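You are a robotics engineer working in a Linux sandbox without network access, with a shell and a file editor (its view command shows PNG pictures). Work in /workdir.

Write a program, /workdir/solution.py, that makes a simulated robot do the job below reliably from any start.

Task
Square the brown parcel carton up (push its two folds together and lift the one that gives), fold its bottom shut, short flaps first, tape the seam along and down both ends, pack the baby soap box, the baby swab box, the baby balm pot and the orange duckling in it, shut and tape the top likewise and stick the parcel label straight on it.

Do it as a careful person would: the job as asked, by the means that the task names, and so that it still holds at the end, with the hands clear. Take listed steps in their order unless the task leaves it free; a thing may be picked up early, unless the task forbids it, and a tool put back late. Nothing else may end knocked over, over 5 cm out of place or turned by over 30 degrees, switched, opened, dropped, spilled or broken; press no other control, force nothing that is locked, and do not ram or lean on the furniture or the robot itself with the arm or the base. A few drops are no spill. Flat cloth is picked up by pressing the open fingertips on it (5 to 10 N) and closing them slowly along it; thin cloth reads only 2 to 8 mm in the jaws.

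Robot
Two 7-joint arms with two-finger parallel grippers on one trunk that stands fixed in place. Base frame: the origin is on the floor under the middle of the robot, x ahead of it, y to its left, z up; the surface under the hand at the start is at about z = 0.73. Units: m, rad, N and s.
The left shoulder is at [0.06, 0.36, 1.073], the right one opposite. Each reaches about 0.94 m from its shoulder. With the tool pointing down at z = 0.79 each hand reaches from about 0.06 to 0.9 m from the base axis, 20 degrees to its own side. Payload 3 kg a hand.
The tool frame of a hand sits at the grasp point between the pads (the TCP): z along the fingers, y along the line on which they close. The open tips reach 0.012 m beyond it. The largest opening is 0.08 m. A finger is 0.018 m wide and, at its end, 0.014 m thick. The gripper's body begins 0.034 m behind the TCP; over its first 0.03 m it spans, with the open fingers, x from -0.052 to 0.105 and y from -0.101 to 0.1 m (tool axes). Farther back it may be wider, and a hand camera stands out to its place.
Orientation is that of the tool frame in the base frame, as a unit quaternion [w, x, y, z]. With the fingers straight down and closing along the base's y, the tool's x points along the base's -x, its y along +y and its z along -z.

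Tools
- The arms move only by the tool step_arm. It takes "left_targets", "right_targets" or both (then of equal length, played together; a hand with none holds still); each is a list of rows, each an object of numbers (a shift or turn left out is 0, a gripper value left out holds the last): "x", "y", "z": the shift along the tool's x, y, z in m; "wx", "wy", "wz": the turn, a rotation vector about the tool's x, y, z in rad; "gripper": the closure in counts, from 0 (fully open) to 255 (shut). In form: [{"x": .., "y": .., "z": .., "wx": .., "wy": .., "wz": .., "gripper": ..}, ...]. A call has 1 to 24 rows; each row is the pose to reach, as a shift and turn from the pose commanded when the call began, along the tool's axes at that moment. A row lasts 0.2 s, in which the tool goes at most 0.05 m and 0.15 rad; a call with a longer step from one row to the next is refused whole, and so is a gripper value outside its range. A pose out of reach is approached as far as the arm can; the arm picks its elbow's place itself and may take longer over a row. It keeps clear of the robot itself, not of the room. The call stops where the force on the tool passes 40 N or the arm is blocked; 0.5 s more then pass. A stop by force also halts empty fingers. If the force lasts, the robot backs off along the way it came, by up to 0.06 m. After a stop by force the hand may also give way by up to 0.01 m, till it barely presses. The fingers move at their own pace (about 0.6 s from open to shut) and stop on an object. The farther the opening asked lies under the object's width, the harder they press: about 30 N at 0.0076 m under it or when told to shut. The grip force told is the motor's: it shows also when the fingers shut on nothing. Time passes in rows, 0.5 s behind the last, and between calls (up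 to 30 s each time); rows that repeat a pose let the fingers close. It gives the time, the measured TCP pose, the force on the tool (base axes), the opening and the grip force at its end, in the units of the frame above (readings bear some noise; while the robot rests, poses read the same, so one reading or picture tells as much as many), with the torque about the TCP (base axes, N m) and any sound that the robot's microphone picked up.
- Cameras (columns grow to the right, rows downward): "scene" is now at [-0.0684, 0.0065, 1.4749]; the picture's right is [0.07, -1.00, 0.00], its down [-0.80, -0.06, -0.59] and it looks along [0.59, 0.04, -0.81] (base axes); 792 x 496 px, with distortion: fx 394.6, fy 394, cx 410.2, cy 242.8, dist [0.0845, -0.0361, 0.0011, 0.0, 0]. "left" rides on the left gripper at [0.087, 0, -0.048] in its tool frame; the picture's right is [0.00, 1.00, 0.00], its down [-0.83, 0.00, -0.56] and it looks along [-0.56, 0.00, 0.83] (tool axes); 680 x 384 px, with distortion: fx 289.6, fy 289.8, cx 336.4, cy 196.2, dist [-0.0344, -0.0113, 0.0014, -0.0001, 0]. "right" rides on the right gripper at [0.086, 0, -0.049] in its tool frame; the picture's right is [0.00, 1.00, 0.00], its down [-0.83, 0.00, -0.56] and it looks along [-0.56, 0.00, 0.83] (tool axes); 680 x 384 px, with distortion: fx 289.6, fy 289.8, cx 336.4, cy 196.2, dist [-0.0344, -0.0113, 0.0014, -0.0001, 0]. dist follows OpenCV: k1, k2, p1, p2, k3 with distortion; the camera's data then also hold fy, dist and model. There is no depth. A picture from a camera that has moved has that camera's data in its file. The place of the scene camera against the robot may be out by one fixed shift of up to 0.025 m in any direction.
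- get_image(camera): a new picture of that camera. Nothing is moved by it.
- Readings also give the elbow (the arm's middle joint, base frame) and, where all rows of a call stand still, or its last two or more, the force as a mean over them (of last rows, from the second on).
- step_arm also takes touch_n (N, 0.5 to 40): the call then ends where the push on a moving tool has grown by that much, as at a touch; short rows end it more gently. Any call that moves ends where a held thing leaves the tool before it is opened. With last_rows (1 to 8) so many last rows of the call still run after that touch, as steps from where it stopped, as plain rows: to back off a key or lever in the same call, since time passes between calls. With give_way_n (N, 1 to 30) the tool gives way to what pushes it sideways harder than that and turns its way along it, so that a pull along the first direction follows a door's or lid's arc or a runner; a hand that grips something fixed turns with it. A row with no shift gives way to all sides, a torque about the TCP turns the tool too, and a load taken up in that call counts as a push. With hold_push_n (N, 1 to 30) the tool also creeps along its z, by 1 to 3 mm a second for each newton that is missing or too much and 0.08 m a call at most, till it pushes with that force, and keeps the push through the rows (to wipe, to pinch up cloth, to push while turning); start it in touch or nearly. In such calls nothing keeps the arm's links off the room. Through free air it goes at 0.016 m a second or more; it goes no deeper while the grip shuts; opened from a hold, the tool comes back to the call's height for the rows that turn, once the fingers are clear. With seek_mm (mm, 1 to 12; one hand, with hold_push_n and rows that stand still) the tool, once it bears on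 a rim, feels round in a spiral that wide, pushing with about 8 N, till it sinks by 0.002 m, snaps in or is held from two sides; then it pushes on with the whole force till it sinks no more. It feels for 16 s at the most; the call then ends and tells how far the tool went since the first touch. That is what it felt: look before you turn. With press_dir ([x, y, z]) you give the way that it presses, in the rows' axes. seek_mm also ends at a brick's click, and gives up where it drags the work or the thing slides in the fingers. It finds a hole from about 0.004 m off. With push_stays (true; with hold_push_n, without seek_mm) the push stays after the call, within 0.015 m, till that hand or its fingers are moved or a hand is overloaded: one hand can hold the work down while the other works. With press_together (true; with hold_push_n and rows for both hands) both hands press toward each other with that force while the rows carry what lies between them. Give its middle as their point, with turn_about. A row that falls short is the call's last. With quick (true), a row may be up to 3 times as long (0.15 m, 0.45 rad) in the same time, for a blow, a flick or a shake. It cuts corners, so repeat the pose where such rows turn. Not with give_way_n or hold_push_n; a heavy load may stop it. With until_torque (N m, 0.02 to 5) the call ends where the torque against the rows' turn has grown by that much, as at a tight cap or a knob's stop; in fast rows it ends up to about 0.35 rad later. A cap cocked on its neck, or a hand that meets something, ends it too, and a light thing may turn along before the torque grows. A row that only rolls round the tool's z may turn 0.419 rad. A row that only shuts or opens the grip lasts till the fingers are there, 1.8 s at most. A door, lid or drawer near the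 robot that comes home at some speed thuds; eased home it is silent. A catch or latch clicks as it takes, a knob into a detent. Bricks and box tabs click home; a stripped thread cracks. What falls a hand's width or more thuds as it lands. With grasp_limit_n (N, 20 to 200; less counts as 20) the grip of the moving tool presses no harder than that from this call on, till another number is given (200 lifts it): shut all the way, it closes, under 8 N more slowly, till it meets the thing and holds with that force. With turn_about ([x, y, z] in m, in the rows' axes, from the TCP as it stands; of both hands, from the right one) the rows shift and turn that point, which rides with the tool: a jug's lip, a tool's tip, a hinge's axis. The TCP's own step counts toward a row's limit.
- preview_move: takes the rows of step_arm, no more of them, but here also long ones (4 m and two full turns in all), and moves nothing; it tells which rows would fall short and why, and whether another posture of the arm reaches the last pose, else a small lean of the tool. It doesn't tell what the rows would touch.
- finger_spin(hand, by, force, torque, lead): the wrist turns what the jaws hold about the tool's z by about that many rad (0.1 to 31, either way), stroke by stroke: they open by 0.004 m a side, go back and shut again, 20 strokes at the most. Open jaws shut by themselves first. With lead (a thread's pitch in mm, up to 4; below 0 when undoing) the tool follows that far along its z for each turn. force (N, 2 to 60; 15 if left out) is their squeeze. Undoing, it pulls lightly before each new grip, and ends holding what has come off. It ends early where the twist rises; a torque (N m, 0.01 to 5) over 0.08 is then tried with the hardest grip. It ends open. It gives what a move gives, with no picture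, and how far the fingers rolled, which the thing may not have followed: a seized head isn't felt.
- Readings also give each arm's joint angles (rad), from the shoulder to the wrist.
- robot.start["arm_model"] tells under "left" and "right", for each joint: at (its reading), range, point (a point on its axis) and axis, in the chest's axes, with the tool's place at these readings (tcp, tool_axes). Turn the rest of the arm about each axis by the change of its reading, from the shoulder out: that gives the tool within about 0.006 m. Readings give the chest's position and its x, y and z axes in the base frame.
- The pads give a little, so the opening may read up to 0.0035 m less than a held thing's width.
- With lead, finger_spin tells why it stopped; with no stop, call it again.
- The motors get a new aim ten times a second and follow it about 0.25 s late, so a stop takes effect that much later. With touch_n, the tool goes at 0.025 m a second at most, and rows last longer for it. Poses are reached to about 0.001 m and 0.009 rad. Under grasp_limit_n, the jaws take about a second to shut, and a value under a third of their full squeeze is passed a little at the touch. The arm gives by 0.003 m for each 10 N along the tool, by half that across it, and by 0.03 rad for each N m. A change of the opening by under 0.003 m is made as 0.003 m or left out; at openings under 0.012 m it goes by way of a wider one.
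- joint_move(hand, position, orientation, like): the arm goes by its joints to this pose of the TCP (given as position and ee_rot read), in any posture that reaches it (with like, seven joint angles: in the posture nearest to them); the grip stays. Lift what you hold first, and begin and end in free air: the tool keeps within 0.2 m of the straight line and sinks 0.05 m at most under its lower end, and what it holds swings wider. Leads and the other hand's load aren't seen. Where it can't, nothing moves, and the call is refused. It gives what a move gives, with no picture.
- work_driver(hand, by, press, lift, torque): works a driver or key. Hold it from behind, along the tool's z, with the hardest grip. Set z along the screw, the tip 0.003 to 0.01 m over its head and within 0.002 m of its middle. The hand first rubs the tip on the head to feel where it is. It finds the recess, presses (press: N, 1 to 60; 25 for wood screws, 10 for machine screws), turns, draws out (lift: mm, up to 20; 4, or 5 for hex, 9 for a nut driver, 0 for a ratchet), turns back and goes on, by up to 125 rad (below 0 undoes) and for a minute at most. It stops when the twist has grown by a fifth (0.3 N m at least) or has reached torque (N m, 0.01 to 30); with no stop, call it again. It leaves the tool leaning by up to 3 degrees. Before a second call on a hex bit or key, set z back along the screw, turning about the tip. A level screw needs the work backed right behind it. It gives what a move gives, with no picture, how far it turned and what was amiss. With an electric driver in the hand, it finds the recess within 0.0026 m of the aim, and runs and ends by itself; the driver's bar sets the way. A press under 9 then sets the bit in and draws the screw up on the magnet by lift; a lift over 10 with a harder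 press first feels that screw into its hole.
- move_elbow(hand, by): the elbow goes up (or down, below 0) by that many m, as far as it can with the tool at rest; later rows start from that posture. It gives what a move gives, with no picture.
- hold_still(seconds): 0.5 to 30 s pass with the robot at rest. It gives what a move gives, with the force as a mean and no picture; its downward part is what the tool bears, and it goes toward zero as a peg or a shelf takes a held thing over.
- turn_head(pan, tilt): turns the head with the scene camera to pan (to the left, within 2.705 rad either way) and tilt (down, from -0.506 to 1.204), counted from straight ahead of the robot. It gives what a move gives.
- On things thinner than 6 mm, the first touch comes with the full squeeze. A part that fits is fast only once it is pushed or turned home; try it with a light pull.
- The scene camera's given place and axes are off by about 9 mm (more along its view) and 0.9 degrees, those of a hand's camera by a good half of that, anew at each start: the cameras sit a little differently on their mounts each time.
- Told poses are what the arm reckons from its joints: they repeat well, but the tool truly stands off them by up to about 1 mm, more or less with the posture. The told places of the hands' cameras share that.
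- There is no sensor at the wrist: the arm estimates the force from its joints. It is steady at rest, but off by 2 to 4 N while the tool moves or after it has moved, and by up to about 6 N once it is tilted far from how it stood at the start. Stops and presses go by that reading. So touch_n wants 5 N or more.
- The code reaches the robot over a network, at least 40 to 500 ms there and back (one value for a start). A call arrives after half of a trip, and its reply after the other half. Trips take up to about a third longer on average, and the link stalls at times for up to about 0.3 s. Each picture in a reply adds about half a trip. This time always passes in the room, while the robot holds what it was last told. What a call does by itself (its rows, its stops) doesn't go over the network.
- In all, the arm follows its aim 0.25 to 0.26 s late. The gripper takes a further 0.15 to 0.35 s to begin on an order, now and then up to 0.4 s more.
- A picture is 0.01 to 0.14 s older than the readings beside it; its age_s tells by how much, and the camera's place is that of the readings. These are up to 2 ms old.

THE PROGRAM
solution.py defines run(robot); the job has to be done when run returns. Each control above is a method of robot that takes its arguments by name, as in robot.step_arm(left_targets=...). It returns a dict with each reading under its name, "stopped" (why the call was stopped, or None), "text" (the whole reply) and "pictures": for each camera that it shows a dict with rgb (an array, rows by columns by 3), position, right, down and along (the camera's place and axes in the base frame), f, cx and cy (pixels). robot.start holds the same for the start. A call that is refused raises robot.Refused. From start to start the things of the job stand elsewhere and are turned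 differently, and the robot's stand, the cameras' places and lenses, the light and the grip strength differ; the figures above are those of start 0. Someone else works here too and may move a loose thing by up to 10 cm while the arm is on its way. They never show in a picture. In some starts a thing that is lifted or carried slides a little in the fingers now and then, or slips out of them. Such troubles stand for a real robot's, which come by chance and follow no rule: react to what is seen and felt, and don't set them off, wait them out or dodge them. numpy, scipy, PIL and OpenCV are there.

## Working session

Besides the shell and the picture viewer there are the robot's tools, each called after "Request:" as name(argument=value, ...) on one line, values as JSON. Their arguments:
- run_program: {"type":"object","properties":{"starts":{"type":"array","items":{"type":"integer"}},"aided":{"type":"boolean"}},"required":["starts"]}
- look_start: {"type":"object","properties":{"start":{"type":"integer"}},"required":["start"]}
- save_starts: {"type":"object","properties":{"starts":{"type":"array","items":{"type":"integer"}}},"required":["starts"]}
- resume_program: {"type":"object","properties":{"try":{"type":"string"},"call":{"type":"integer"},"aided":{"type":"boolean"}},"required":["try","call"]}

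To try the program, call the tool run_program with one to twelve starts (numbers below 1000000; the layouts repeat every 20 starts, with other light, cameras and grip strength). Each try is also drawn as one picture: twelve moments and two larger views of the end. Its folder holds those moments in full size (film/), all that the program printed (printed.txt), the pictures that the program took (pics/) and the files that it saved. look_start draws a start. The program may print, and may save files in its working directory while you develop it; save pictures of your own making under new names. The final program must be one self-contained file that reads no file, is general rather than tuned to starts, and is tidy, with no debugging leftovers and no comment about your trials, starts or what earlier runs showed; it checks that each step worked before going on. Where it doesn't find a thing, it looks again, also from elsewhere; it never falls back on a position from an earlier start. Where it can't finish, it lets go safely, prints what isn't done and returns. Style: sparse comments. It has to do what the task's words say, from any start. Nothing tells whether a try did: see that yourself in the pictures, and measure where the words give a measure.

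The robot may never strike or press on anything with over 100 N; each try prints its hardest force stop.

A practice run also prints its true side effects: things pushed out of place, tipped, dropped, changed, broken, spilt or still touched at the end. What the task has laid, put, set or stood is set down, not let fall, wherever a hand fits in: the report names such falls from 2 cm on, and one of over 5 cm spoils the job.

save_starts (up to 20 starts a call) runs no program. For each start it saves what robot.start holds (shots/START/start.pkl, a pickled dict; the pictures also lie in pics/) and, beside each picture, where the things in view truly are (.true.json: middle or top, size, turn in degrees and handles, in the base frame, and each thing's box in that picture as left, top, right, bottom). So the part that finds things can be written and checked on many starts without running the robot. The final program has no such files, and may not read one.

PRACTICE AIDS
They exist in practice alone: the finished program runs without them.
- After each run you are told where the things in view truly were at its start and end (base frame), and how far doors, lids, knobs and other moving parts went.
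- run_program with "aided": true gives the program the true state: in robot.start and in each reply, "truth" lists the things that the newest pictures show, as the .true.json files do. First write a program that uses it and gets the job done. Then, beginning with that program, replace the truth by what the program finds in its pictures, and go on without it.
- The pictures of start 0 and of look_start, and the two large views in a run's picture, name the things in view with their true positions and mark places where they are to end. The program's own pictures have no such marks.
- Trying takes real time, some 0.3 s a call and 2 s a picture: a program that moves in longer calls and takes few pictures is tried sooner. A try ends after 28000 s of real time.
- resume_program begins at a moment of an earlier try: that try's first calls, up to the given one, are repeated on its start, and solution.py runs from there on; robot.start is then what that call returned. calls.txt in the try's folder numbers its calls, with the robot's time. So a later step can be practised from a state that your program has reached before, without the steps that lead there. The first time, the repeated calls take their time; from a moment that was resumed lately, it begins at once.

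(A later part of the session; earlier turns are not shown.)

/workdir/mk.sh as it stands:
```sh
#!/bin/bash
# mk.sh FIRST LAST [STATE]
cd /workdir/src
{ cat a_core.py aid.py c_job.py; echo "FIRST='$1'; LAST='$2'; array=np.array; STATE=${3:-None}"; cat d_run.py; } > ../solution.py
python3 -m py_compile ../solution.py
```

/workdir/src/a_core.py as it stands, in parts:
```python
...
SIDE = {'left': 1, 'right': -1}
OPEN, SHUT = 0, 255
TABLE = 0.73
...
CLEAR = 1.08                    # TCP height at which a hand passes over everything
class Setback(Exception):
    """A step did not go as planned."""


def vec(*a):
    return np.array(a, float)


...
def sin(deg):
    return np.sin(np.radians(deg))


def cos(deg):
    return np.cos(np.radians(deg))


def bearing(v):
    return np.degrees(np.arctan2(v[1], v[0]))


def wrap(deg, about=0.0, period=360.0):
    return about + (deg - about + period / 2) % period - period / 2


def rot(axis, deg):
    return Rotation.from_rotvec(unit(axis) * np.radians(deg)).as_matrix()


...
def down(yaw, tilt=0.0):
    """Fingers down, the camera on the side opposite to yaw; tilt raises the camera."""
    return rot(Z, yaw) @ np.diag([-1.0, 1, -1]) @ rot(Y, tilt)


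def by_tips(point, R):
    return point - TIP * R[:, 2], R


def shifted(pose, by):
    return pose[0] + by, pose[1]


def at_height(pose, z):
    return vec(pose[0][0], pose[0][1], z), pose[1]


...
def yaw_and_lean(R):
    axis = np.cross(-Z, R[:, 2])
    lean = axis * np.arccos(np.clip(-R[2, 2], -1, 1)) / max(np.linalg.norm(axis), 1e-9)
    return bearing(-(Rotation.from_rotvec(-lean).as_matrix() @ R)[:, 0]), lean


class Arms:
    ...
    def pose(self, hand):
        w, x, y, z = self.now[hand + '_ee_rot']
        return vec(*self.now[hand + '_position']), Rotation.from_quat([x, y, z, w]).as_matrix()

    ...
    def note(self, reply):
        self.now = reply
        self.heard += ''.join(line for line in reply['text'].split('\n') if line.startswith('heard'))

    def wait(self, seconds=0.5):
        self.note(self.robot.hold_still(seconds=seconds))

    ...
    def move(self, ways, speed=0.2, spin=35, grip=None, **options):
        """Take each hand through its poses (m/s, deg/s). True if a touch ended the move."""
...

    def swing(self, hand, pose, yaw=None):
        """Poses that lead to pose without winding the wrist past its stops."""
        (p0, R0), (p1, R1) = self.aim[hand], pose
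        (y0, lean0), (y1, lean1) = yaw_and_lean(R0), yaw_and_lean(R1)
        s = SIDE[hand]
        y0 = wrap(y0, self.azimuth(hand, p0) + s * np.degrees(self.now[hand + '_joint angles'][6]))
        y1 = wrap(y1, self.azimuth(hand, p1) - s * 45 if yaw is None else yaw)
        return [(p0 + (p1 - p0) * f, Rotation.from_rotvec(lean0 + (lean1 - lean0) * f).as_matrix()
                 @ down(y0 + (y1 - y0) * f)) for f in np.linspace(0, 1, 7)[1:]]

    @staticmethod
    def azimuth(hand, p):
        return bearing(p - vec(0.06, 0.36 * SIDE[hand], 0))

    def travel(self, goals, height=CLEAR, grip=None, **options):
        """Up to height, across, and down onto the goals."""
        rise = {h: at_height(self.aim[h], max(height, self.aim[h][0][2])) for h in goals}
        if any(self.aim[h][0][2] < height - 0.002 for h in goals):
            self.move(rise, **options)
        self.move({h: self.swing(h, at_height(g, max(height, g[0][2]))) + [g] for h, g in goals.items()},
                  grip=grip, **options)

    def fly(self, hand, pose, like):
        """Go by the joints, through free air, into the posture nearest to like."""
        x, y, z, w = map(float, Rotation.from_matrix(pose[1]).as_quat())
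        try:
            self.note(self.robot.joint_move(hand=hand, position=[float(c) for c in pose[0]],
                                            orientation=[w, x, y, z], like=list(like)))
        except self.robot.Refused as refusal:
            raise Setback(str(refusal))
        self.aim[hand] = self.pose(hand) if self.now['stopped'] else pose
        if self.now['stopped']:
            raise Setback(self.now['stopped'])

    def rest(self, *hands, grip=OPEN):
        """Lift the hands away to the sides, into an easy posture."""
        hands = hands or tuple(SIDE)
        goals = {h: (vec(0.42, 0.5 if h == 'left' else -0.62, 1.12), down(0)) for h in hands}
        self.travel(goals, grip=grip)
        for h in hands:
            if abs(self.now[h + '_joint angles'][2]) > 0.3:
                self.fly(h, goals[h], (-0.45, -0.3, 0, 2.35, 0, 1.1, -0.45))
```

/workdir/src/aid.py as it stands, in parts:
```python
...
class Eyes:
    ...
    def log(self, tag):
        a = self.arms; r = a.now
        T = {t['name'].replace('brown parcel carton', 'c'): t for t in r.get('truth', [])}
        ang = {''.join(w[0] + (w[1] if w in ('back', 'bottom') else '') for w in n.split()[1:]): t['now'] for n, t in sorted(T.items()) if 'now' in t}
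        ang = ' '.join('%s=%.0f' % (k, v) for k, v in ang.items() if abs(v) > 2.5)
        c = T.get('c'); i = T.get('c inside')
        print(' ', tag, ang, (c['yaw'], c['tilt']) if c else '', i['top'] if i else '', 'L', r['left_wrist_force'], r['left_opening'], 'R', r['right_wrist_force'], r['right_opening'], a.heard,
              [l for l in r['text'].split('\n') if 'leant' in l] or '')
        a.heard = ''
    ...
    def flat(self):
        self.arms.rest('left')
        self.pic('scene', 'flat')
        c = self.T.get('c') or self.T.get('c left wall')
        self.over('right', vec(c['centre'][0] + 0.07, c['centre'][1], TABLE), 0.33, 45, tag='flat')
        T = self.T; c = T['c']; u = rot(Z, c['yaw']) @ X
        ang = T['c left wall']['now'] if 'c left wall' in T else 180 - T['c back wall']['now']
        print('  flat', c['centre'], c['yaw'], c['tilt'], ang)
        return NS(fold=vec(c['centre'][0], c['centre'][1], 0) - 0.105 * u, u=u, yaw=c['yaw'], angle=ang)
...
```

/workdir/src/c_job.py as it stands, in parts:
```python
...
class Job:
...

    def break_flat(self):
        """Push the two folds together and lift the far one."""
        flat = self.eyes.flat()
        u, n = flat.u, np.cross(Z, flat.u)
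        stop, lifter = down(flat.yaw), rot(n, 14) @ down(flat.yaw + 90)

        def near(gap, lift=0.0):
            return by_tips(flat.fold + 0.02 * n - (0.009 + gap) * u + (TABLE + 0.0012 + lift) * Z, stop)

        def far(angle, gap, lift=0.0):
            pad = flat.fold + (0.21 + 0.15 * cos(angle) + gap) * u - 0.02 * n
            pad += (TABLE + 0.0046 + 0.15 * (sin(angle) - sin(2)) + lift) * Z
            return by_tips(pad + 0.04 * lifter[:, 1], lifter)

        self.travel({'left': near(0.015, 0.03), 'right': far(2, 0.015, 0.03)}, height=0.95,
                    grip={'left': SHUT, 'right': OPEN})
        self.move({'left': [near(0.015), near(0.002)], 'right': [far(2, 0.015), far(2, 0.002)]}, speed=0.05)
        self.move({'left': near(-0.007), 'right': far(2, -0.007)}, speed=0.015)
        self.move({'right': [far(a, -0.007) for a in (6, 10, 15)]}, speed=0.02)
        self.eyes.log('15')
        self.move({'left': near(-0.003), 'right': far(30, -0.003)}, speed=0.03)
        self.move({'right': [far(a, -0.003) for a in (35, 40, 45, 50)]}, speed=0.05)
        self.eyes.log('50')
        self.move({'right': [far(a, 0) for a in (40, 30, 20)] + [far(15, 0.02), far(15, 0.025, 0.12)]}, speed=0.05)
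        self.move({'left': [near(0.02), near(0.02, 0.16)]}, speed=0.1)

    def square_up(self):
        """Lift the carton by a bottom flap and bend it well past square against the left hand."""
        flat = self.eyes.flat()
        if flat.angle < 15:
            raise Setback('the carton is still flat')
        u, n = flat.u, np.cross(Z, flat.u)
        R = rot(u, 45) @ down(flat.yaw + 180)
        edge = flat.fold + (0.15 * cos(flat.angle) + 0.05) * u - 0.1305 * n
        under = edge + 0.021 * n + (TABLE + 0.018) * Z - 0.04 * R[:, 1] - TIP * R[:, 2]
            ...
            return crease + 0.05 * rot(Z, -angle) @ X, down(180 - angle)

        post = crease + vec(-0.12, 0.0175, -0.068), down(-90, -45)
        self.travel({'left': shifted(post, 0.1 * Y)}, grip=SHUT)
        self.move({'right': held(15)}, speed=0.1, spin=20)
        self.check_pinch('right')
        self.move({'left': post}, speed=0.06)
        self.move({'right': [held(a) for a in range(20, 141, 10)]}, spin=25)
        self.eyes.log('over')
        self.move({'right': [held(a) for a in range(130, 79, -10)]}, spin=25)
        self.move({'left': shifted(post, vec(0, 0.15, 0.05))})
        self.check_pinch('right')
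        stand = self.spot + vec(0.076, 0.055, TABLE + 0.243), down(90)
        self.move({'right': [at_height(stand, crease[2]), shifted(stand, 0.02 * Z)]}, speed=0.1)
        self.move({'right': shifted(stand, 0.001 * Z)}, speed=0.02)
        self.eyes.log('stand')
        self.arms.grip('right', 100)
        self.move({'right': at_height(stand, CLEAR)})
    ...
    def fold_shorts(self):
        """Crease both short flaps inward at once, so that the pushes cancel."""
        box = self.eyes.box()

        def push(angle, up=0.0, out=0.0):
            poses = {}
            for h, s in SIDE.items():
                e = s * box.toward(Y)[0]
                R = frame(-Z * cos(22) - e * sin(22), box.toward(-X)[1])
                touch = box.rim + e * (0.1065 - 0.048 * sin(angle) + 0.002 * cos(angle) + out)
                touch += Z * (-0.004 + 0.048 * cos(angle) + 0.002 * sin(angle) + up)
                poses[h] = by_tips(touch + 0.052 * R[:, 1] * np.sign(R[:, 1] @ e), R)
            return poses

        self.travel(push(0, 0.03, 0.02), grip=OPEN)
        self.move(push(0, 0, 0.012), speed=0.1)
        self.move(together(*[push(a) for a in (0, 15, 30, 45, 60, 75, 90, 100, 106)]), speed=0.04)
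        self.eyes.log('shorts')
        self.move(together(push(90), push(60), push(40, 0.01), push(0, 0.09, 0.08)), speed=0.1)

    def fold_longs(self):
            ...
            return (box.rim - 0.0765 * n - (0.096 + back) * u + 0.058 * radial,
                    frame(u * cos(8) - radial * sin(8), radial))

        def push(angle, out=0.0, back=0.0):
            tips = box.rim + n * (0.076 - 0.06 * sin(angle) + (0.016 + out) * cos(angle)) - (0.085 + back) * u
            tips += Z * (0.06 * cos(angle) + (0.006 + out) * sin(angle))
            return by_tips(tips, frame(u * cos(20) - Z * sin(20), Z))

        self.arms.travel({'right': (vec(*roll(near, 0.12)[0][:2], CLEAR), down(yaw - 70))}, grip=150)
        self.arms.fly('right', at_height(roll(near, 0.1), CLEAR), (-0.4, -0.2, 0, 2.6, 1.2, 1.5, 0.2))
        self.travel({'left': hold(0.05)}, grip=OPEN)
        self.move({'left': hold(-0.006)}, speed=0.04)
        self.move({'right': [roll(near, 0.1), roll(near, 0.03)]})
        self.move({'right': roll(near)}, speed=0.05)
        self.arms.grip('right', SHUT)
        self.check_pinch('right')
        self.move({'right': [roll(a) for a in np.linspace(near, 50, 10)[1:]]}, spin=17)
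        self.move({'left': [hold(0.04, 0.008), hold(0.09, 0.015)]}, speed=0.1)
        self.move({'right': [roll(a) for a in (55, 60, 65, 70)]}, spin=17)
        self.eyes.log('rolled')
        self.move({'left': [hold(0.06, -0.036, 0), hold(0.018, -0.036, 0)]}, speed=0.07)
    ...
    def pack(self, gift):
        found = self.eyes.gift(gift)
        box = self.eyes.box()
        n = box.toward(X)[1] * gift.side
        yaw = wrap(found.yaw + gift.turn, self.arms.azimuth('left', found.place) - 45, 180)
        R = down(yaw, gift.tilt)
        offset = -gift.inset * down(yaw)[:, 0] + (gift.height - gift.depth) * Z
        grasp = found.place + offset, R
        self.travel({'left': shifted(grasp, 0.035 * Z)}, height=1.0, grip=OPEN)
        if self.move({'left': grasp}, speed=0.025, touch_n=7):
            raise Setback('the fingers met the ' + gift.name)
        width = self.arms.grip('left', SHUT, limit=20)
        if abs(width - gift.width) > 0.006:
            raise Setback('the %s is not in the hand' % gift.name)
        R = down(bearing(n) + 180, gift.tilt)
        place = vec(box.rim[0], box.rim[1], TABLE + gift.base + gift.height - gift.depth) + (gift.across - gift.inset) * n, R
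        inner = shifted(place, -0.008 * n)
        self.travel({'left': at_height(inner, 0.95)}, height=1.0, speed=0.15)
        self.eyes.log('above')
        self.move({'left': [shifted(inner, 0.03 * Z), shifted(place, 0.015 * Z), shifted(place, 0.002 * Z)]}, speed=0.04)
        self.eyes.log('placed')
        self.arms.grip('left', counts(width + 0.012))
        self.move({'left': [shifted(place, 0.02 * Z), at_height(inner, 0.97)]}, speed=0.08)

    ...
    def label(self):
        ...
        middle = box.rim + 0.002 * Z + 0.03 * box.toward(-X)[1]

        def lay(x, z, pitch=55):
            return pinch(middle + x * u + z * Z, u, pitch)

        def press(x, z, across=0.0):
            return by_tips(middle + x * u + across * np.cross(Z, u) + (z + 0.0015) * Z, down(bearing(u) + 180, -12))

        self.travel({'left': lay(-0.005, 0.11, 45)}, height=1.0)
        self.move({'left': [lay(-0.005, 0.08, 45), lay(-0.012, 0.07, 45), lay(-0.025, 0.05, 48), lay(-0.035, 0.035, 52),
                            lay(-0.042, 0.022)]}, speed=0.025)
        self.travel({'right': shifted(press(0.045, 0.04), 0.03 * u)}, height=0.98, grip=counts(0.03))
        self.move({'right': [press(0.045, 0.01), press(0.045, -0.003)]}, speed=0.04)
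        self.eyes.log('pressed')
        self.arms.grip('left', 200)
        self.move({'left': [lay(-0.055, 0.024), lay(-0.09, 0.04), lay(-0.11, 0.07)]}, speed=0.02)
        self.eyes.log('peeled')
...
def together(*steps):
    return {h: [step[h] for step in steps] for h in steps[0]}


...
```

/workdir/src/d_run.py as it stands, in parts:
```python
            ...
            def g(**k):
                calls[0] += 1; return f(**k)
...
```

```bash
cd /workdir; python3 - <<'E'
import re
s=open('src/a_core.py').read()
a=s.index("    def swing(self"); b=s.index("    def fly(self")
s=s[:a]+'''    @staticmethod
    def azimuth(hand, p):
        return bearing(p - vec(0.06, 0.36 * SIDE[hand], 0))

    def roll(self, hand, pose):
        """About what the wrist's last joint reads at pose, in degrees."""
        return wrap(SIDE[hand] * (yaw_and_lean(pose[1])[0] - self.azimuth(hand, pose[0])), -45)

    def rise(self, hands, height, **options):
        low = {h: at_height(self.aim[h], height) for h in hands if self.aim[h][0][2] < height - 0.002}
        if low:
            self.move(low, **options)

    def carry(self, hand, pose, height, **options):
        """Up to height, across without winding the wrist past its stops, and down onto pose."""
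        self.rise([hand], height, **options)
        (p0, R0), (p1, R1) = self.aim[hand], at_height(pose, max(height, pose[0][2]))
        (y0, lean0), (y1, lean1) = yaw_and_lean(R0), yaw_and_lean(R1)
        y0, y1 = (self.azimuth(hand, p) + SIDE[hand] * self.roll(hand, (p, R)) for p, R in ((p0, R0), (p1, R1)))
        self.move({hand: [(p0 + (p1 - p0) * f, Rotation.from_rotvec(lean0 + (lean1 - lean0) * f).as_matrix()
                           @ down(y0 + (y1 - y0) * f)) for f in np.linspace(0, 1, 7)[1:]] + [pose]}, **options)

    def travel(self, goals, height=CLEAR, grip=None, **options):
        """Empty hands: up to height, across by the joints, and down onto the goals."""
        self.rise(goals, height)
        for hand, goal in goals.items():
            self.fly(hand, at_height(goal, max(height, goal[0][2])))
        if grip is not None or any(goal[0][2] < height for goal in goals.values()):
            self.move(goals, grip=grip, **options)

'''+s[b:]
a=s.index("    def fly(self"); 
s=s[:a]+'''    def fly(self, hand, pose, like=None):
        """Go by the joints, through free air, into the posture nearest to like (elbow up if left out)."""
        turn = -SIDE[hand] * np.radians(self.azimuth(hand, pose[0]))
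        like = like or (turn, 0, 0, 2.2, 0, 1.0, np.radians(self.roll(hand, pose)))
        x, y, z, w = map(float, Rotation.from_matrix(pose[1]).as_quat())
        try:
            self.note(self.robot.joint_move(hand=hand, position=[float(c) for c in pose[0]],
                                            orientation=[w, x, y, z], like=[float(q) for q in like]))
        except self.robot.Refused as refusal:
            raise Setback(str(refusal))
        self.aim[hand] = self.pose(hand) if self.now['stopped'] else pose
        if self.now['stopped']:
            raise Setback(self.now['stopped'])

    def rest(self, *hands):
        """Lift the hands away to the sides."""
        goals = {h: (vec(0.42, 0.5 if h == 'left' else -0.62, 1.12), down(0)) for h in hands or SIDE}
        self.travel({h: g for h, g in goals.items() if np.linalg.norm(g[0] - self.aim[h][0]) > 0.01})
'''
open('src/a_core.py','w').write(s)

s=open('src/c_job.py').read()
a=s.index("    def break_flat"); b=s.index("    def square_up")
s=s[:a]+'''    def break_flat(self):
        """Push the two folds together and lift the far one."""
        flat = self.eyes.flat()
        u, n = flat.u, np.cross(Z, flat.u)

        def pinch(angle, gap, lift=0.0):
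            lean, overlap = np.interp(angle, (15, 50), (5, 12)), np.interp(angle, (10, 40), (0, 0.012))
            near = flat.fold - (0.009 + gap) * u + (TABLE + 0.0008 + 0.009 * sin(lean) + lift) * Z
            far = flat.fold + (0.219 + 0.15 * cos(angle) + gap) * u
            far += (TABLE + 0.0008 + 0.15 * (sin(angle) - sin(2)) - overlap + lift) * Z
            return {'left': by_tips(near, down(flat.yaw, -lean)), 'right': by_tips(far, down(flat.yaw))}

        self.travel(pinch(2, 0.015, 0.03), height=0.95, grip=SHUT)
        self.move(together(pinch(2, 0.015), pinch(2, 0.002)), speed=0.05)
        self.move(together(pinch(2, -0.011), pinch(7, -0.012), pinch(12, -0.011)), speed=0.015)
        self.eyes.log('12')
        self.move(together(pinch(20, -0.008), pinch(30, -0.004), *[pinch(a, -0.003) for a in (40, 50, 60)]), speed=0.04)
        self.eyes.log('60')
        self.move(together(pinch(50, 0), pinch(40, 0), pinch(30, 0), pinch(20, 0.005), pinch(20, 0.02),
                           pinch(20, 0.025, 0.1)), speed=0.06)
        self.eyes.log('off')

'''+s[b:]
s=s.replace("""        self.travel({'left': at_height(inner, 0.95)}, height=1.0, speed=0.15)""","""        self.arms.carry('left', at_height(inner, 0.95), 1.0, speed=0.15)""")
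s=s.replace("""        self.travel({'left': lay(-0.005, 0.11, 45)}, height=1.0)""","""        self.arms.carry('left', lay(-0.005, 0.11, 45), 1.0)""")
s=s.replace("""        self.arms.travel({'right': (vec(*roll(near, 0.12)[0][:2], CLEAR), down(yaw - 70))}, grip=150)
        self.arms.fly('right', at_height(roll(near, 0.1), CLEAR), (-0.4, -0.2, 0, 2.6, 1.2, 1.5, 0.2))
""","""        self.arms.rise(['right'], CLEAR)
        self.arms.fly('right', at_height(roll(near, 0.1), CLEAR), (-0.4, -0.2, 0, 2.6, 1.2, 1.5, 0.2))
""").replace("self.move({'right': [roll(near, 0.1), roll(near, 0.03)]})","self.move({'right': [roll(near, 0.1), roll(near, 0.03)]}, grip=150)")
open('src/c_job.py','w').write(s)
s=open('src/aid.py').read()
s=s.replace("c = self.T.get('c') or self.T.get('c left wall')","c = self.T.get('c') or self.T.get('c left wall') or dict(centre=[0.39, -0.17])")
s=s.replace("""        print(' ', tag, ang,""","""        if getattr(self, 'joints', 1): tag = str(tag) + ' ' + ' '.join(h[0] + str(np.round(r[h + '_joint angles'], 1).tolist()).replace(' ', '') for h in SIDE if min(2.86 - abs(r[h + '_joint angles'][4]), 1.6 - abs(r[h + '_joint angles'][2]), r[h + '_joint angles'][5] + 0.576, 2.077 - r[h + '_joint angles'][6], 3.648 + r[h + '_joint angles'][6]) < 0.3)
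        print(' ', tag, ang,""")
open('src/aid.py','w').write(s)
E
echo '(0.277,array([0.477,-0.17,0.]),(array([0.6009,-0.4678,0.759]),-7.0))' > st19; ./mk.sh break tape "$(cat st19)"
```

```text
(no output)
```

Request:
resume_program(try="059_start19", call=28, aided=true)

```text
start 19: the program ran to its end; ended at 100 s after 15 calls; force stops 0; side effects: none; picture: runs/061_start19/film.png
truly, at the start (base frame, m): brown parcel carton middle [0.496, -0.112, 0.732], turned 0.0 degrees; baby soap box middle [0.394, 0.339, 0.754], turned 5.0 degrees; brown parcel carton inside top [0.496, -0.162, 0.808], turned 0.0 degrees; baby swab box middle [0.516, 0.272, 0.759], turned 15.0 degrees; baby balm pot middle [0.411, 0.252, 0.758], turned -79.0 degrees; orange duckling middle [0.5, 0.359, 0.761], turned -149.0 degrees; parcel label middle [0.673, 0.147, 0.805], turned -67.0 degrees; brown parcel carton left bottom flap middle [0.466, -0.202, 0.738], turned to 0.0 degrees (shut 90.0, open 0.0); brown parcel carton left wall middle [0.465, -0.112, 0.738], turned to 2.0 degrees (shut 90.0, open 0.0); brown parcel carton front bottom flap middle [0.496, -0.206, 0.732], turned to 0.0 degrees (shut 90.0, open 0.0); brown parcel carton back bottom flap middle [0.646, -0.206, 0.741], turned to 0.0 degrees (shut 90.0, open 0.0); brown parcel carton back wall middle [0.645, -0.112, 0.741], turned to 178.0 degrees (shut 90.0, open 0.0); brown parcel carton left top flap middle [0.465, -0.022, 0.738], turned to 0.0 degrees (shut 90.0, open 0.0); gift board middle [0.457, 0.307, 0.734], turned -79.0 degrees; brown parcel carton front top flap middle [0.495, -0.018, 0.732], turned to 0.0 degrees (shut 90.0, open 0.0); blue tape gun middle [0.467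, -0.401, 0.759], turned -7.0 degrees
truly, at the end (base frame, m): brown parcel carton middle [0.39, -0.17, 0.732], turned 0.0 degrees; baby soap box middle [0.394, 0.339, 0.754], turned 5.0 degrees; baby swab box middle [0.516, 0.272, 0.759], turned 15.0 degrees; baby balm pot middle [0.411, 0.252, 0.758], turned -79.0 degrees; orange duckling middle [0.5, 0.359, 0.761], turned -149.0 degrees; parcel label middle [0.673, 0.147, 0.805], turned -67.0 degrees; brown parcel carton back wall middle [0.529, -0.17, 0.792], turned to 157.7 degrees (shut 90.0, open 0.0); brown parcel carton right top flap middle [0.565, -0.08, 0.76], turned to -0.1 degrees (shut 90.0, open 0.0); brown parcel carton back top flap middle [0.528, -0.076, 0.792], turned to 0.5 degrees (shut 90.0, open 0.0); brown parcel carton back bottom flap middle [0.529, -0.263, 0.792], turned to 0.5 degrees (shut 90.0, open 0.0); brown parcel carton left wall middle [0.353, -0.17, 0.764], turned to 22.3 degrees (shut 90.0, open 0.0); parcel leaflet middle [0.914, -0.15, 0.863], turned -98.0 degrees; brown parcel carton left top flap middle [0.353, -0.08, 0.764], turned to 0.0 degrees (shut 90.0, open 0.0); brown parcel carton left bottom flap middle [0.353, -0.26, 0.764], turned to 0.0 degrees (shut 90.0, open 0.0); brown parcel carton front top flap middle [0.39, -0.076, 0.732], turned to 0.0 degrees (shut 90.0, open 0.0); label feeder middle [0.696, 0.158, 0.767], turned -67.0 degrees
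truly, parts that move: brown parcel carton left bottom flap turns from 90 (shut) to 0 (open) degrees: 0 at the start, 0 to 0 on the way, 0 at the end; brown parcel carton left wall turns from 90 (shut) to 0 (open) degrees: 2 at the start, 2 to 64.3 on the way, 22.3 at the end; brown parcel carton front bottom flap turns from 90 (shut) to 0 (open) degrees: 0 at the start, 0 to 0 on the way, 0 at the end; brown parcel carton back bottom flap turns from 90 (shut) to 0 (open) degrees: 0 at the start, 0 to 0.5 on the way, 0.5 at the end; brown parcel carton back wall turns from 90 (shut) to 0 (open) degrees: 178 at the start, 115.7 to 178 on the way, 157.7 at the end; brown parcel carton left top flap turns from 90 (shut) to 0 (open) degrees: 0 at the start, 0 to 0 on the way, 0 at the end; brown parcel carton front top flap turns from 90 (shut) to 0 (open) degrees: 0 at the start, 0 to 0 on the way, 0 at the end; brown parcel carton back top flap turns from 90 (shut) to 0 (open) degrees: 0.5 at the start, 0.5 to 0.5 on the way, 0.5 at the end
== break call 0 t=60
  flat [0.389, -0.169, 0.732] 0.0 0 2.0
  12  baw=166 lw=14 (0.0, 0) [0.388, -0.22, 0.808] L [-22.9, -3.1, -1.8] 0.0 R [23.7, -1.1, 2.5] 0.0  
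  60  baw=116 lw=64 (0.0, 0) [0.393, -0.219, 0.808] L [-1.0, -1.8, -3.7] 0.0 R [4.6, 0.1, 1.9] 0.0  
  off  baw=158 lw=22 (0.0, 0) [0.39, -0.219, 0.808] L [0.4, -1.8, -0.9] 0.0 R [0.6, -1.9, -0.2] 0.0  
== square call 14 t=98
SETBACK square left hand out of reach, approached as far as the arm can: row 4 (row 4: the arm would meet the other arm; short by 0.017 m and 0.0 rad) [1.047, 0.131, 0.208, 2.154, -0.171, 0.836, 1.367] [0.311, 0.499, -0.005, 1.873, 0.003, 0.77, 0.3] [ 0.2487 -0.1684  0.9842] [ 0.6685 -0.1689  0.885 ]
  x  baw=158 lw=22 (0.0, 0) [0.39, -0.219, 0.808] L [1.0, 0.1, -3.1] 0.0 R [1.0, -1.4, 0.4] 0.0
```

```bash
cd /workdir; python3 - <<'E'
s=open('src/c_job.py').read()
s=s.replace("""        self.travel(pinch(2, 0.015, 0.03), height=0.95, grip=SHUT)
        self.move(together(pinch(2, 0.015), pinch(2, 0.002)), speed=0.05)
""","""        aside = dict(pinch(20, 0.025, 0.1), left=shifted(pinch(20, 0.025, 0.1)['left'], 0.2 * Y))
        self.travel(aside, height=0.95, grip=SHUT)
        self.move(pinch(2, 0.015, 0.03))
        self.move(together(pinch(2, 0.015), pinch(2, 0.002)), speed=0.05)
""").replace("""        self.eyes.log('off')
""","""        self.move(aside)
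""")
open('src/c_job.py','w').write(s)
E
./mk.sh break tape "$(cat st19)"
```

```text
(no output)
```

Request:
resume_program(try="059_start19", call=28, aided=true)

```text
start 19: the program ran to its end; ended at 163 s after 44 calls; force stops 0; side effects: none; picture: runs/062_start19/film.png
truly, at the start (base frame, m): brown parcel carton middle [0.496, -0.112, 0.732], turned 0.0 degrees; baby soap box middle [0.394, 0.339, 0.754], turned 5.0 degrees; brown parcel carton inside top [0.496, -0.162, 0.808], turned 0.0 degrees; baby swab box middle [0.516, 0.272, 0.759], turned 15.0 degrees; baby balm pot middle [0.411, 0.252, 0.758], turned -79.0 degrees; orange duckling middle [0.5, 0.359, 0.761], turned -149.0 degrees; parcel label middle [0.673, 0.147, 0.805], turned -67.0 degrees; brown parcel carton left bottom flap middle [0.466, -0.202, 0.738], turned to 0.0 degrees (shut 90.0, open 0.0); brown parcel carton left wall middle [0.465, -0.112, 0.738], turned to 2.0 degrees (shut 90.0, open 0.0); brown parcel carton front bottom flap middle [0.496, -0.206, 0.732], turned to 0.0 degrees (shut 90.0, open 0.0); brown parcel carton back bottom flap middle [0.646, -0.206, 0.741], turned to 0.0 degrees (shut 90.0, open 0.0); brown parcel carton back wall middle [0.645, -0.112, 0.741], turned to 178.0 degrees (shut 90.0, open 0.0); brown parcel carton left top flap middle [0.465, -0.022, 0.738], turned to 0.0 degrees (shut 90.0, open 0.0); gift board middle [0.457, 0.307, 0.734], turned -79.0 degrees; brown parcel carton front top flap middle [0.495, -0.018, 0.732], turned to 0.0 degrees (shut 90.0, open 0.0); blue tape gun middle [0.467, -0.401, 0.759], turned -7.0 degrees
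truly, at the end (base frame, m): brown parcel carton middle [0.406, -0.152, 0.861], turned -90.0 degrees; baby soap box middle [0.394, 0.339, 0.754], turned 5.0 degrees; baby swab box middle [0.516, 0.272, 0.759], turned 15.0 degrees; baby balm pot middle [0.411, 0.252, 0.758], turned -79.0 degrees; orange duckling middle [0.5, 0.359, 0.761], turned -149.0 degrees; parcel label middle [0.673, 0.147, 0.805], turned -67.0 degrees; brown parcel carton left bottom flap middle [0.483, -0.054, 0.951], turned to -0.0 degrees (shut 90.0, open 0.0); brown parcel carton front bottom flap middle [0.406, -0.152, 0.955], turned to 0.0 degrees (shut 90.0, open 0.0); brown parcel carton left wall middle [0.483, -0.054, 0.861], turned to 82.7 degrees (shut 90.0, open 0.0); brown parcel carton back bottom flap middle [0.56, -0.17, 0.955], turned to -1.8 degrees (shut 90.0, open 0.0); brown parcel carton left top flap middle [0.483, -0.053, 0.772], turned to -1.4 degrees (shut 90.0, open 0.0); blue tape gun middle [0.466, -0.62, 0.759], turned 0.0 degrees; brown parcel carton back wall middle [0.558, -0.17, 0.861], turned to 97.3 degrees (shut 90.0, open 0.0); brown parcel carton right bottom flap middle [0.482, -0.268, 0.951], turned to -0.1 degrees (shut 90.0, open 0.0); brown parcel carton front top flap middle [0.407, -0.152, 0.768], turned to 1.2 degrees (shut 90.0, open 0.0); gift board middle [0.457, 0.307, 0.734], turned -79.0 degrees
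truly, parts that move: brown parcel carton left bottom flap turns from 90 (shut) to 0 (open) degrees: 0 at the start, 0 to 0 on the way, -0 at the end; brown parcel carton left wall turns from 90 (shut) to 0 (open) degrees: 2 at the start, 2 to 135 on the way, 82.7 at the end; brown parcel carton front bottom flap turns from 90 (shut) to 0 (open) degrees: 0 at the start, 0 to 0.1 on the way, 0 at the end; brown parcel carton back bottom flap turns from 90 (shut) to 0 (open) degrees: 0 at the start, -16.3 to 0.5 on the way, -1.8 at the end; brown parcel carton back wall turns from 90 (shut) to 0 (open) degrees: 178 at the start, 45 to 178 on the way, 97.3 at the end; brown parcel carton left top flap turns from 90 (shut) to 0 (open) degrees: 0 at the start, -1.7 to 0 on the way, -1.4 at the end; brown parcel carton front top flap turns from 90 (shut) to 0 (open) degrees: 0 at the start, 0 to 2.2 on the way, 1.2 at the end; brown parcel carton back top flap turns from 90 (shut) to 0 (open) degrees: 0.5 at the start, -0.7 to 0.5 on the way, -0.5 at the end
== break call 0 t=60
  flat [0.389, -0.169, 0.732] 0.0 0 2.0
  12  baw=166 lw=14 (0.0, 0) [0.388, -0.219, 0.808] L [-22.0, -2.5, 0.1] 0.0 R [22.2, -1.9, 3.0] 0.0  
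  60  baw=117 lw=63 (0.0, 1) [0.391, -0.218, 0.81] L [-4.8, -1.2, -3.8] 0.0 R [7.2, -0.4, 6.3] 0.0  
== square call 16 t=101
  flat [0.389, -0.169, 0.732] 0.0 0 21.5
  lifted  babof=-3 baw=155 lw=25 (0.0, 42) [0.393, -0.239, 1.0] L [0.9, -2.7, -2.6] 0.0 R [0.9, -0.3, 2.5] 0.0035  
  over  babof=-5 baw=45 lw=135 (-135.0, 83) [0.322, -0.19, 0.999] L [0.8, 6.2, -4.2] 0.0 R [1.2, -7.2, 1.0] 0.0042  
  stand  baw=97 lw=83 (-90.0, 88) [0.478, -0.152, 0.913] L [0.6, -0.4, -3.6] 0.0 R [1.7, -1.8, 1.8] 0.0035  
== shorts call 41 t=158
SETBACK shorts it found no way there; nothing moved [1.107, -0.714, -0.588, 2.8, 0.511, 0.576, -1.396] [-0.593, -0.349, -0.03, 2.313, -0.009, 1.176, -0.614] [0.3771 0.1022 1.0806] [ 0.42   -0.62    1.1199]
  x  baw=97 lw=83 (-90.0, 90) [0.483, -0.152, 0.911] L [1.7, 0.3, -5.3] 0.0 R [1.5, -1.5, 1.5] 0.0486
```

```bash
cd /workdir; grep -l "post" dev/e*.py | tail -3; cat runs/062_start19/calls.txt | sed -n 44,75p | tr '\n' ';'; grep -n -B3 -A14 "post" $(grep -l "post" dev/e*.py | tail -1) | head -70
```

```text
44 100.6 s step_arm;45 102.6 s step_arm;46 106.2 s joint_move;47 106.5 s get_image;48 108.3 s step_arm;49 110.0 s joint_move;50 111.5 s step_arm;51 111.8 s get_image;52 116.9 s joint_move;53 118.6 s step_arm;54 120.6 s step_arm;55 122.4 s step_arm;56 124.6 s step_arm;57 127.4 s step_arm;58 131.0 s joint_move;59 132.5 s step_arm;60 135.8 s step_arm;61 138.5 s step_arm;62 144.2 s step_arm;63 145.2 s step_arm;64 148.4 s step_arm;65 150.0 s step_arm;66 152.2 s step_arm;67 154.0 s step_arm;68 156.0 s step_arm;69 157.5 s step_arm;70 162.0 s joint_move;71 162.9 s step_arm;
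```

View /workdir/runs/062_start19/film.png

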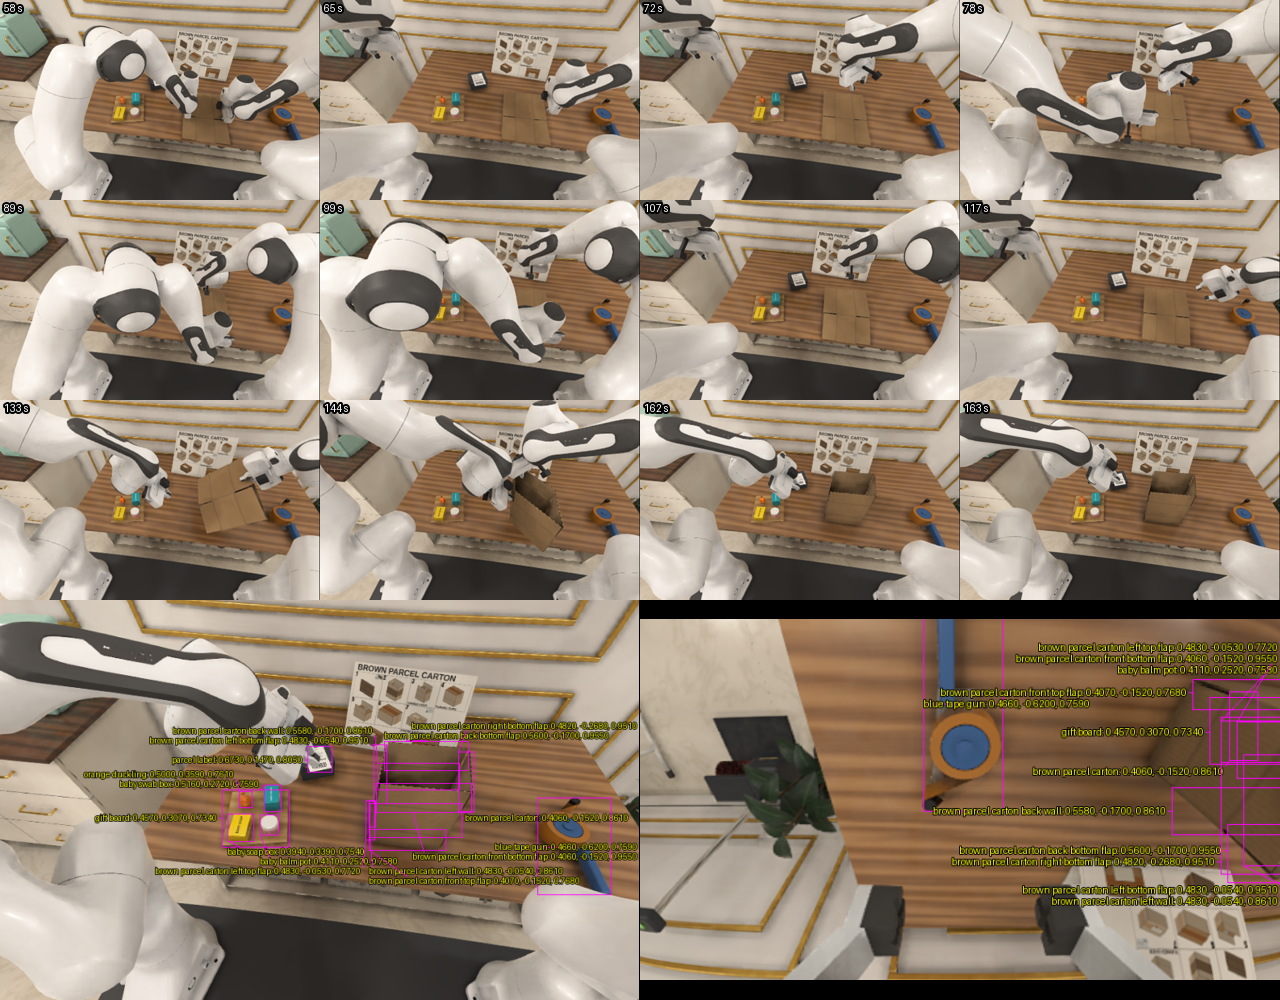

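```bash
cd /workdir; python3 - <<'E'
s=open('src/a_core.py').read()
s=s.replace("""            self.fly(hand, at_height(goal, max(height, goal[0][2])))
""","""            above = at_height(goal, max(height, goal[0][2]))
            try:
                self.fly(hand, above)
            except NoWay:
                self.carry(hand, above, height)
                self.fly(hand, above)
""").replace("""            raise Setback(str(refusal))""","""            raise NoWay(str(refusal))""").replace('''    """A step did not go as planned."""
''','''    """A step did not go as planned."""


class NoWay(Setback):
    """The arm found no way by its joints."""
''')
open('src/a_core.py','w').write(s)
E
cat > dev/x2.py <<'E'
def run(robot):
    job=Job(robot); A=job.arms; E=job.eyes
    crease=vec(0.477,-0.17,0)+vec(0.02,0.105,TABLE+0.328)
    def held(angle): return crease + 0.05 * rot(Z, -angle) @ X, down(180 - angle)
    A.aim['right']=held(140)
    for w in (0,3,10,25):
        if w: A.wait(w)
        E.log('at %d'%w)
        A.move({'right':[held(a) for a in range(130,59,-10)]},spin=25); E.log('free'); A.wait(2); E.log('free2')
        A.move({'right':[held(a) for a in range(70,141,10)]},spin=25)
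E
cat src/a_core.py src/aid.py src/c_job.py dev/x2.py > solution.py
```

```text
(no output)
```

Request:
resume_program(try="062_start19", call=63, aided=true)

```text
start 19: the program ran to its end; ended at 229 s after 15 calls; force stops 0; side effects: pc carton left is still touched; pc carton left bottom is still touched; pc carton back bottom is still touched; picture: runs/063_start19/film.png
truly, at the start (base frame, m): brown parcel carton middle [0.496, -0.112, 0.732], turned 0.0 degrees; baby soap box middle [0.394, 0.339, 0.754], turned 5.0 degrees; brown parcel carton inside top [0.496, -0.162, 0.808], turned 0.0 degrees; baby swab box middle [0.516, 0.272, 0.759], turned 15.0 degrees; baby balm pot middle [0.411, 0.252, 0.758], turned -79.0 degrees; orange duckling middle [0.5, 0.359, 0.761], turned -149.0 degrees; parcel label middle [0.673, 0.147, 0.805], turned -67.0 degrees; brown parcel carton left bottom flap middle [0.466, -0.202, 0.738], turned to 0.0 degrees (shut 90.0, open 0.0); brown parcel carton left wall middle [0.465, -0.112, 0.738], turned to 2.0 degrees (shut 90.0, open 0.0); brown parcel carton front bottom flap middle [0.496, -0.206, 0.732], turned to 0.0 degrees (shut 90.0, open 0.0); brown parcel carton back bottom flap middle [0.646, -0.206, 0.741], turned to 0.0 degrees (shut 90.0, open 0.0); brown parcel carton back wall middle [0.645, -0.112, 0.741], turned to 178.0 degrees (shut 90.0, open 0.0); brown parcel carton left top flap middle [0.465, -0.022, 0.738], turned to 0.0 degrees (shut 90.0, open 0.0); gift board middle [0.457, 0.307, 0.734], turned -79.0 degrees; brown parcel carton front top flap middle [0.495, -0.018, 0.732], turned to 0.0 degrees (shut 90.0, open 0.0); blue tape gun middle [0.467, -0.401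, 0.759], turned -7.0 degrees
truly, at the end (base frame, m): brown parcel carton middle [0.272, -0.142, 0.938], turned -136.0 degrees; baby soap box middle [0.394, 0.339, 0.754], turned 5.0 degrees; brown parcel carton inside top [0.32, -0.19, 0.999], turned -136.0 degrees; baby swab box middle [0.516, 0.272, 0.759], turned 15.0 degrees; baby balm pot middle [0.411, 0.252, 0.758], turned -79.0 degrees; orange duckling middle [0.5, 0.359, 0.761], turned -149.0 degrees; brown parcel carton left bottom flap middle [0.416, -0.058, 1.03], turned to 0.3 degrees (shut 90.0, open 0.0); brown parcel carton back bottom flap middle [0.419, -0.137, 1.045], turned to -7.3 degrees (shut 90.0, open 0.0); brown parcel carton left wall middle [0.424, -0.07, 0.941], turned to 135.0 degrees (shut 90.0, open 0.0); brown parcel carton back wall middle [0.424, -0.146, 0.952], turned to 45.0 degrees (shut 90.0, open 0.0); brown parcel carton front bottom flap middle [0.264, -0.13, 1.03], turned to 0.0 degrees (shut 90.0, open 0.0); brown parcel carton left top flap middle [0.432, -0.081, 0.852], turned to -1.3 degrees (shut 90.0, open 0.0); brown parcel carton back top flap middle [0.433, -0.159, 0.859], turned to -0.7 degrees (shut 90.0, open 0.0); brown parcel carton right bottom flap middle [0.264, -0.207, 1.037], turned to -0.1 degrees (shut 90.0, open 0.0); brown parcel carton front top flap middle [0.281, -0.155, 0.845], turned to 1.2 degrees (shut 90.0, open 0.0); brown parcel carton right wall middle [0.272, -0.219, 0.948], turned to 135.0 degrees (shut 90.0, open 0.0)
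truly, parts that move: brown parcel carton left bottom flap turns from 90 (shut) to 0 (open) degrees: 0 at the start, 0 to 0.3 on the way, 0.3 at the end; brown parcel carton left wall turns from 90 (shut) to 0 (open) degrees: 2 at the start, 2 to 135 on the way, 135 at the end; brown parcel carton front bottom flap turns from 90 (shut) to 0 (open) degrees: 0 at the start, 0 to 0.1 on the way, 0 at the end; brown parcel carton back bottom flap turns from 90 (shut) to 0 (open) degrees: 0 at the start, -16.3 to 0.5 on the way, -7.3 at the end; brown parcel carton back wall turns from 90 (shut) to 0 (open) degrees: 178 at the start, 45 to 178 on the way, 45 at the end; brown parcel carton left top flap turns from 90 (shut) to 0 (open) degrees: 0 at the start, -1.4 to 0 on the way, -1.3 at the end; brown parcel carton front top flap turns from 90 (shut) to 0 (open) degrees: 0 at the start, 0 to 2.2 on the way, 1.2 at the end; brown parcel carton back top flap turns from 90 (shut) to 0 (open) degrees: 0.5 at the start, -0.7 to 0.5 on the way, -0.7 at the end
  at 0  babof=-5 baw=45 lw=135 (-135.0, 83) [0.322, -0.19, 0.999] L [0.8, 6.2, -4.2] 0.0 R [1.2, -7.2, 1.0] 0.0042  
  free  babof=-5 baw=96 lw=84 (-61.0, 85) [0.476, -0.179, 0.993] L [1.0, 0.4, -2.5] 0.0 R [0.4, -2.7, -0.3] 0.0035  
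  free2  babof=-5 baw=96 lw=84 (-60.0, 85) [0.476, -0.179, 0.993] L [0.8, 0.6, -2.6] 0.0 R [0.4, -2.2, -0.9] 0.0035  
  at 3  babof=-5 baw=45 lw=135 (-136.0, 84) [0.321, -0.19, 0.999] L [1.2, 3.3, -2.4] 0.0 R [0.5, -7.3, 1.0] 0.0042  
  free  babof=-5 baw=92 lw=88 (-60.0, 85) [0.482, -0.191, 0.993] L [1.2, 0.3, -3.7] 0.0 R [-0.8, -2.9, -0.4] 0.0035  
  free2  babof=-5 baw=92 lw=88 (-60.0, 85) [0.482, -0.191, 0.993] L [1.3, 0.3, -3.8] 0.0 R [-0.7, -3.0, -0.4] 0.0035  
  at 10  babof=-5 baw=45 lw=135 (-136.0, 84) [0.321, -0.191, 1.0] L [0.4, 3.0, -6.4] 0.0 R [1.2, -5.8, 0.7] 0.0042  
  free  babof=-5 baw=91 lw=89 (-60.0, 85) [0.483, -0.193, 0.993] L [2.1, -0.9, -5.4] 0.0 R [0.2, 0.0, 0.5] 0.0035  
  free2  babof=-5 baw=91 lw=89 (-60.0, 85) [0.483, -0.193, 0.993] L [2.3, -0.9, -5.2] 0.0 R [0.9, -0.2, 0.4] 0.0035  
  at 25  babof=-5 baw=45 lw=135 (-136.0, 84) [0.321, -0.191, 1.001] L [2.0, 4.5, -4.2] 0.0 R [1.8, -7.1, 1.0] 0.0042  
  free  babof=-5 baw=91 lw=89 (-60.0, 85) [0.484, -0.193, 0.993] L [0.8, -1.6, -2.1] 0.0 R [0.1, -2.3, 0.1] 0.0035  
  free2  babof=-5 baw=91 lw=89 (-60.0, 85) [0.484, -0.193, 0.993] L [0.8, -1.5, -2.1] 0.0 R [-0.2, -2.0, 0.1] 0.0035
```

```bash
cd /workdir; python3 - <<'E'
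s=open('src/c_job.py').read()
s=s.replace("""        self.eyes.log('over')
        self.move({'right': [held(a) for a in range(130""","""        self.arms.wait(8)
        self.eyes.log('over')
        self.move({'right': [held(a) for a in range(130""")
s=s.replace("""        self.eyes.log('shorts')
""","""        self.arms.wait(2)
        self.eyes.log('shorts')
""")
open('src/c_job.py','w').write(s)
E
./mk.sh square tape "$(cat st19)"
```

```text
(no output)
```

Request:
resume_program(try="062_start19", call=44, aided=true)

```text
start 19: the program ran to its end; ended at 175 s after 30 calls; force stops 0; side effects: none; picture: runs/064_start19/film.png
truly, at the start (base frame, m): brown parcel carton middle [0.496, -0.112, 0.732], turned 0.0 degrees; baby soap box middle [0.394, 0.339, 0.754], turned 5.0 degrees; brown parcel carton inside top [0.496, -0.162, 0.808], turned 0.0 degrees; baby swab box middle [0.516, 0.272, 0.759], turned 15.0 degrees; baby balm pot middle [0.411, 0.252, 0.758], turned -79.0 degrees; orange duckling middle [0.5, 0.359, 0.761], turned -149.0 degrees; parcel label middle [0.673, 0.147, 0.805], turned -67.0 degrees; brown parcel carton left bottom flap middle [0.466, -0.202, 0.738], turned to 0.0 degrees (shut 90.0, open 0.0); brown parcel carton left wall middle [0.465, -0.112, 0.738], turned to 2.0 degrees (shut 90.0, open 0.0); brown parcel carton front bottom flap middle [0.496, -0.206, 0.732], turned to 0.0 degrees (shut 90.0, open 0.0); brown parcel carton back bottom flap middle [0.646, -0.206, 0.741], turned to 0.0 degrees (shut 90.0, open 0.0); brown parcel carton back wall middle [0.645, -0.112, 0.741], turned to 178.0 degrees (shut 90.0, open 0.0); brown parcel carton left top flap middle [0.465, -0.022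, 0.738], turned to 0.0 degrees (shut 90.0, open 0.0); gift board middle [0.457, 0.307, 0.734], turned -79.0 degrees; brown parcel carton front top flap middle [0.495, -0.018, 0.732], turned to 0.0 degrees (shut 90.0, open 0.0); blue tape gun middle [0.467, -0.401, 0.759], turned -7.0 degrees
truly, at the end (base frame, m): brown parcel carton middle [0.404, -0.169, 0.861], turned -90.0 degrees; baby soap box middle [0.394, 0.339, 0.754], turned 5.0 degrees; baby balm pot middle [0.411, 0.252, 0.758], turned -79.0 degrees; orange duckling middle [0.5, 0.359, 0.761], turned -149.0 degrees; brown parcel carton front bottom flap middle [0.404, -0.169, 0.955], turned to 0.0 degrees (shut 90.0, open 0.0); brown parcel carton back bottom flap middle [0.559, -0.171, 0.955], turned to -1.8 degrees (shut 90.0, open 0.0); brown parcel carton left bottom flap middle [0.48, -0.063, 0.951], turned to 0.0 degrees (shut 90.0, open 0.0); brown parcel carton right bottom flap middle [0.481, -0.277, 0.951], turned to -0.1 degrees (shut 90.0, open 0.0); brown parcel carton back wall middle [0.557, -0.171, 0.861], turned to 91.3 degrees (shut 90.0, open 0.0); brown parcel carton left wall middle [0.48, -0.063, 0.861], turned to 88.7 degrees (shut 90.0, open 0.0); brown parcel carton right wall middle [0.481, -0.277, 0.861], turned to 88.7 degrees (shut 90.0, open 0.0); brown parcel carton front top flap middle [0.405, -0.169, 0.768], turned to 1.3 degrees (shut 90.0, open 0.0); brown parcel carton back top flap middle [0.558, -0.171, 0.768], turned to -0.6 degrees (shut 90.0, open 0.0); brown parcel carton left top flap middle [0.48, -0.062, 0.772], turned to -1.4 degrees (shut 90.0, open 0.0); brown parcel carton right top flap middle [0.481, -0.276, 0.772], turned to 0.9 degrees (shut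 90.0, open 0.0); blue tape gun middle [0.466, -0.62, 0.759], turned 0.0 degrees
truly, parts that move: brown parcel carton left bottom flap turns from 90 (shut) to 0 (open) degrees: 0 at the start, 0 to 0 on the way, 0 at the end; brown parcel carton left wall turns from 90 (shut) to 0 (open) degrees: 2 at the start, 2 to 135 on the way, 88.7 at the end; brown parcel carton front bottom flap turns from 90 (shut) to 0 (open) degrees: 0 at the start, 0 to 0.1 on the way, 0 at the end; brown parcel carton back bottom flap turns from 90 (shut) to 0 (open) degrees: 0 at the start, -16 to 0.5 on the way, -1.8 at the end; brown parcel carton back wall turns from 90 (shut) to 0 (open) degrees: 178 at the start, 45 to 178 on the way, 91.3 at the end; brown parcel carton left top flap turns from 90 (shut) to 0 (open) degrees: 0 at the start, -1.7 to 0 on the way, -1.4 at the end; brown parcel carton front top flap turns from 90 (shut) to 0 (open) degrees: 0 at the start, 0 to 2.2 on the way, 1.3 at the end; brown parcel carton back top flap turns from 90 (shut) to 0 (open) degrees: 0.5 at the start, -0.7 to 0.5 on the way, -0.6 at the end
== square call 0 t=101
  flat [0.389, -0.169, 0.732] 0.0 0 21.5
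  lifted  babof=-3 baw=155 lw=25 (0.0, 43) [0.392, -0.239, 1.0] L [1.3, -1.8, -1.7] 0.0 R [0.8, -0.2, 2.2] 0.0035  
  over  babof=-5 baw=45 lw=135 (-135.0, 84) [0.323, -0.191, 1.0] L [0.9, 4.4, -4.9] 0.0 R [0.6, -8.8, 0.2] 0.0042  
  stand  baw=91 lw=89 (-90.0, 88) [0.477, -0.167, 0.914] L [2.0, -1.5, -3.1] 0.0 R [1.8, -2.0, 3.2] 0.0035  
== shorts call 26 t=165
SETBACK shorts left hand out of reach, approached as far as the arm can: row 12 (row 12: the arm is stretched; short by 0.005 m and 0.017 rad) [0.99, 0.845, -0.26, 0.665, 0.222, 2.014, 0.04] [-0.6, -0.347, -0.021, 2.313, -0.01, 1.176, -0.616] [ 0.4793 -0.1693  1.1083] [ 0.42   -0.6206  1.1198]
  x  baw=91 lw=89 (-90.0, 90) [0.48, -0.168, 0.911] L [0.4, -1.1, -1.5] 0.0 R [0.7, -0.7, 0.9] 0.0486
```

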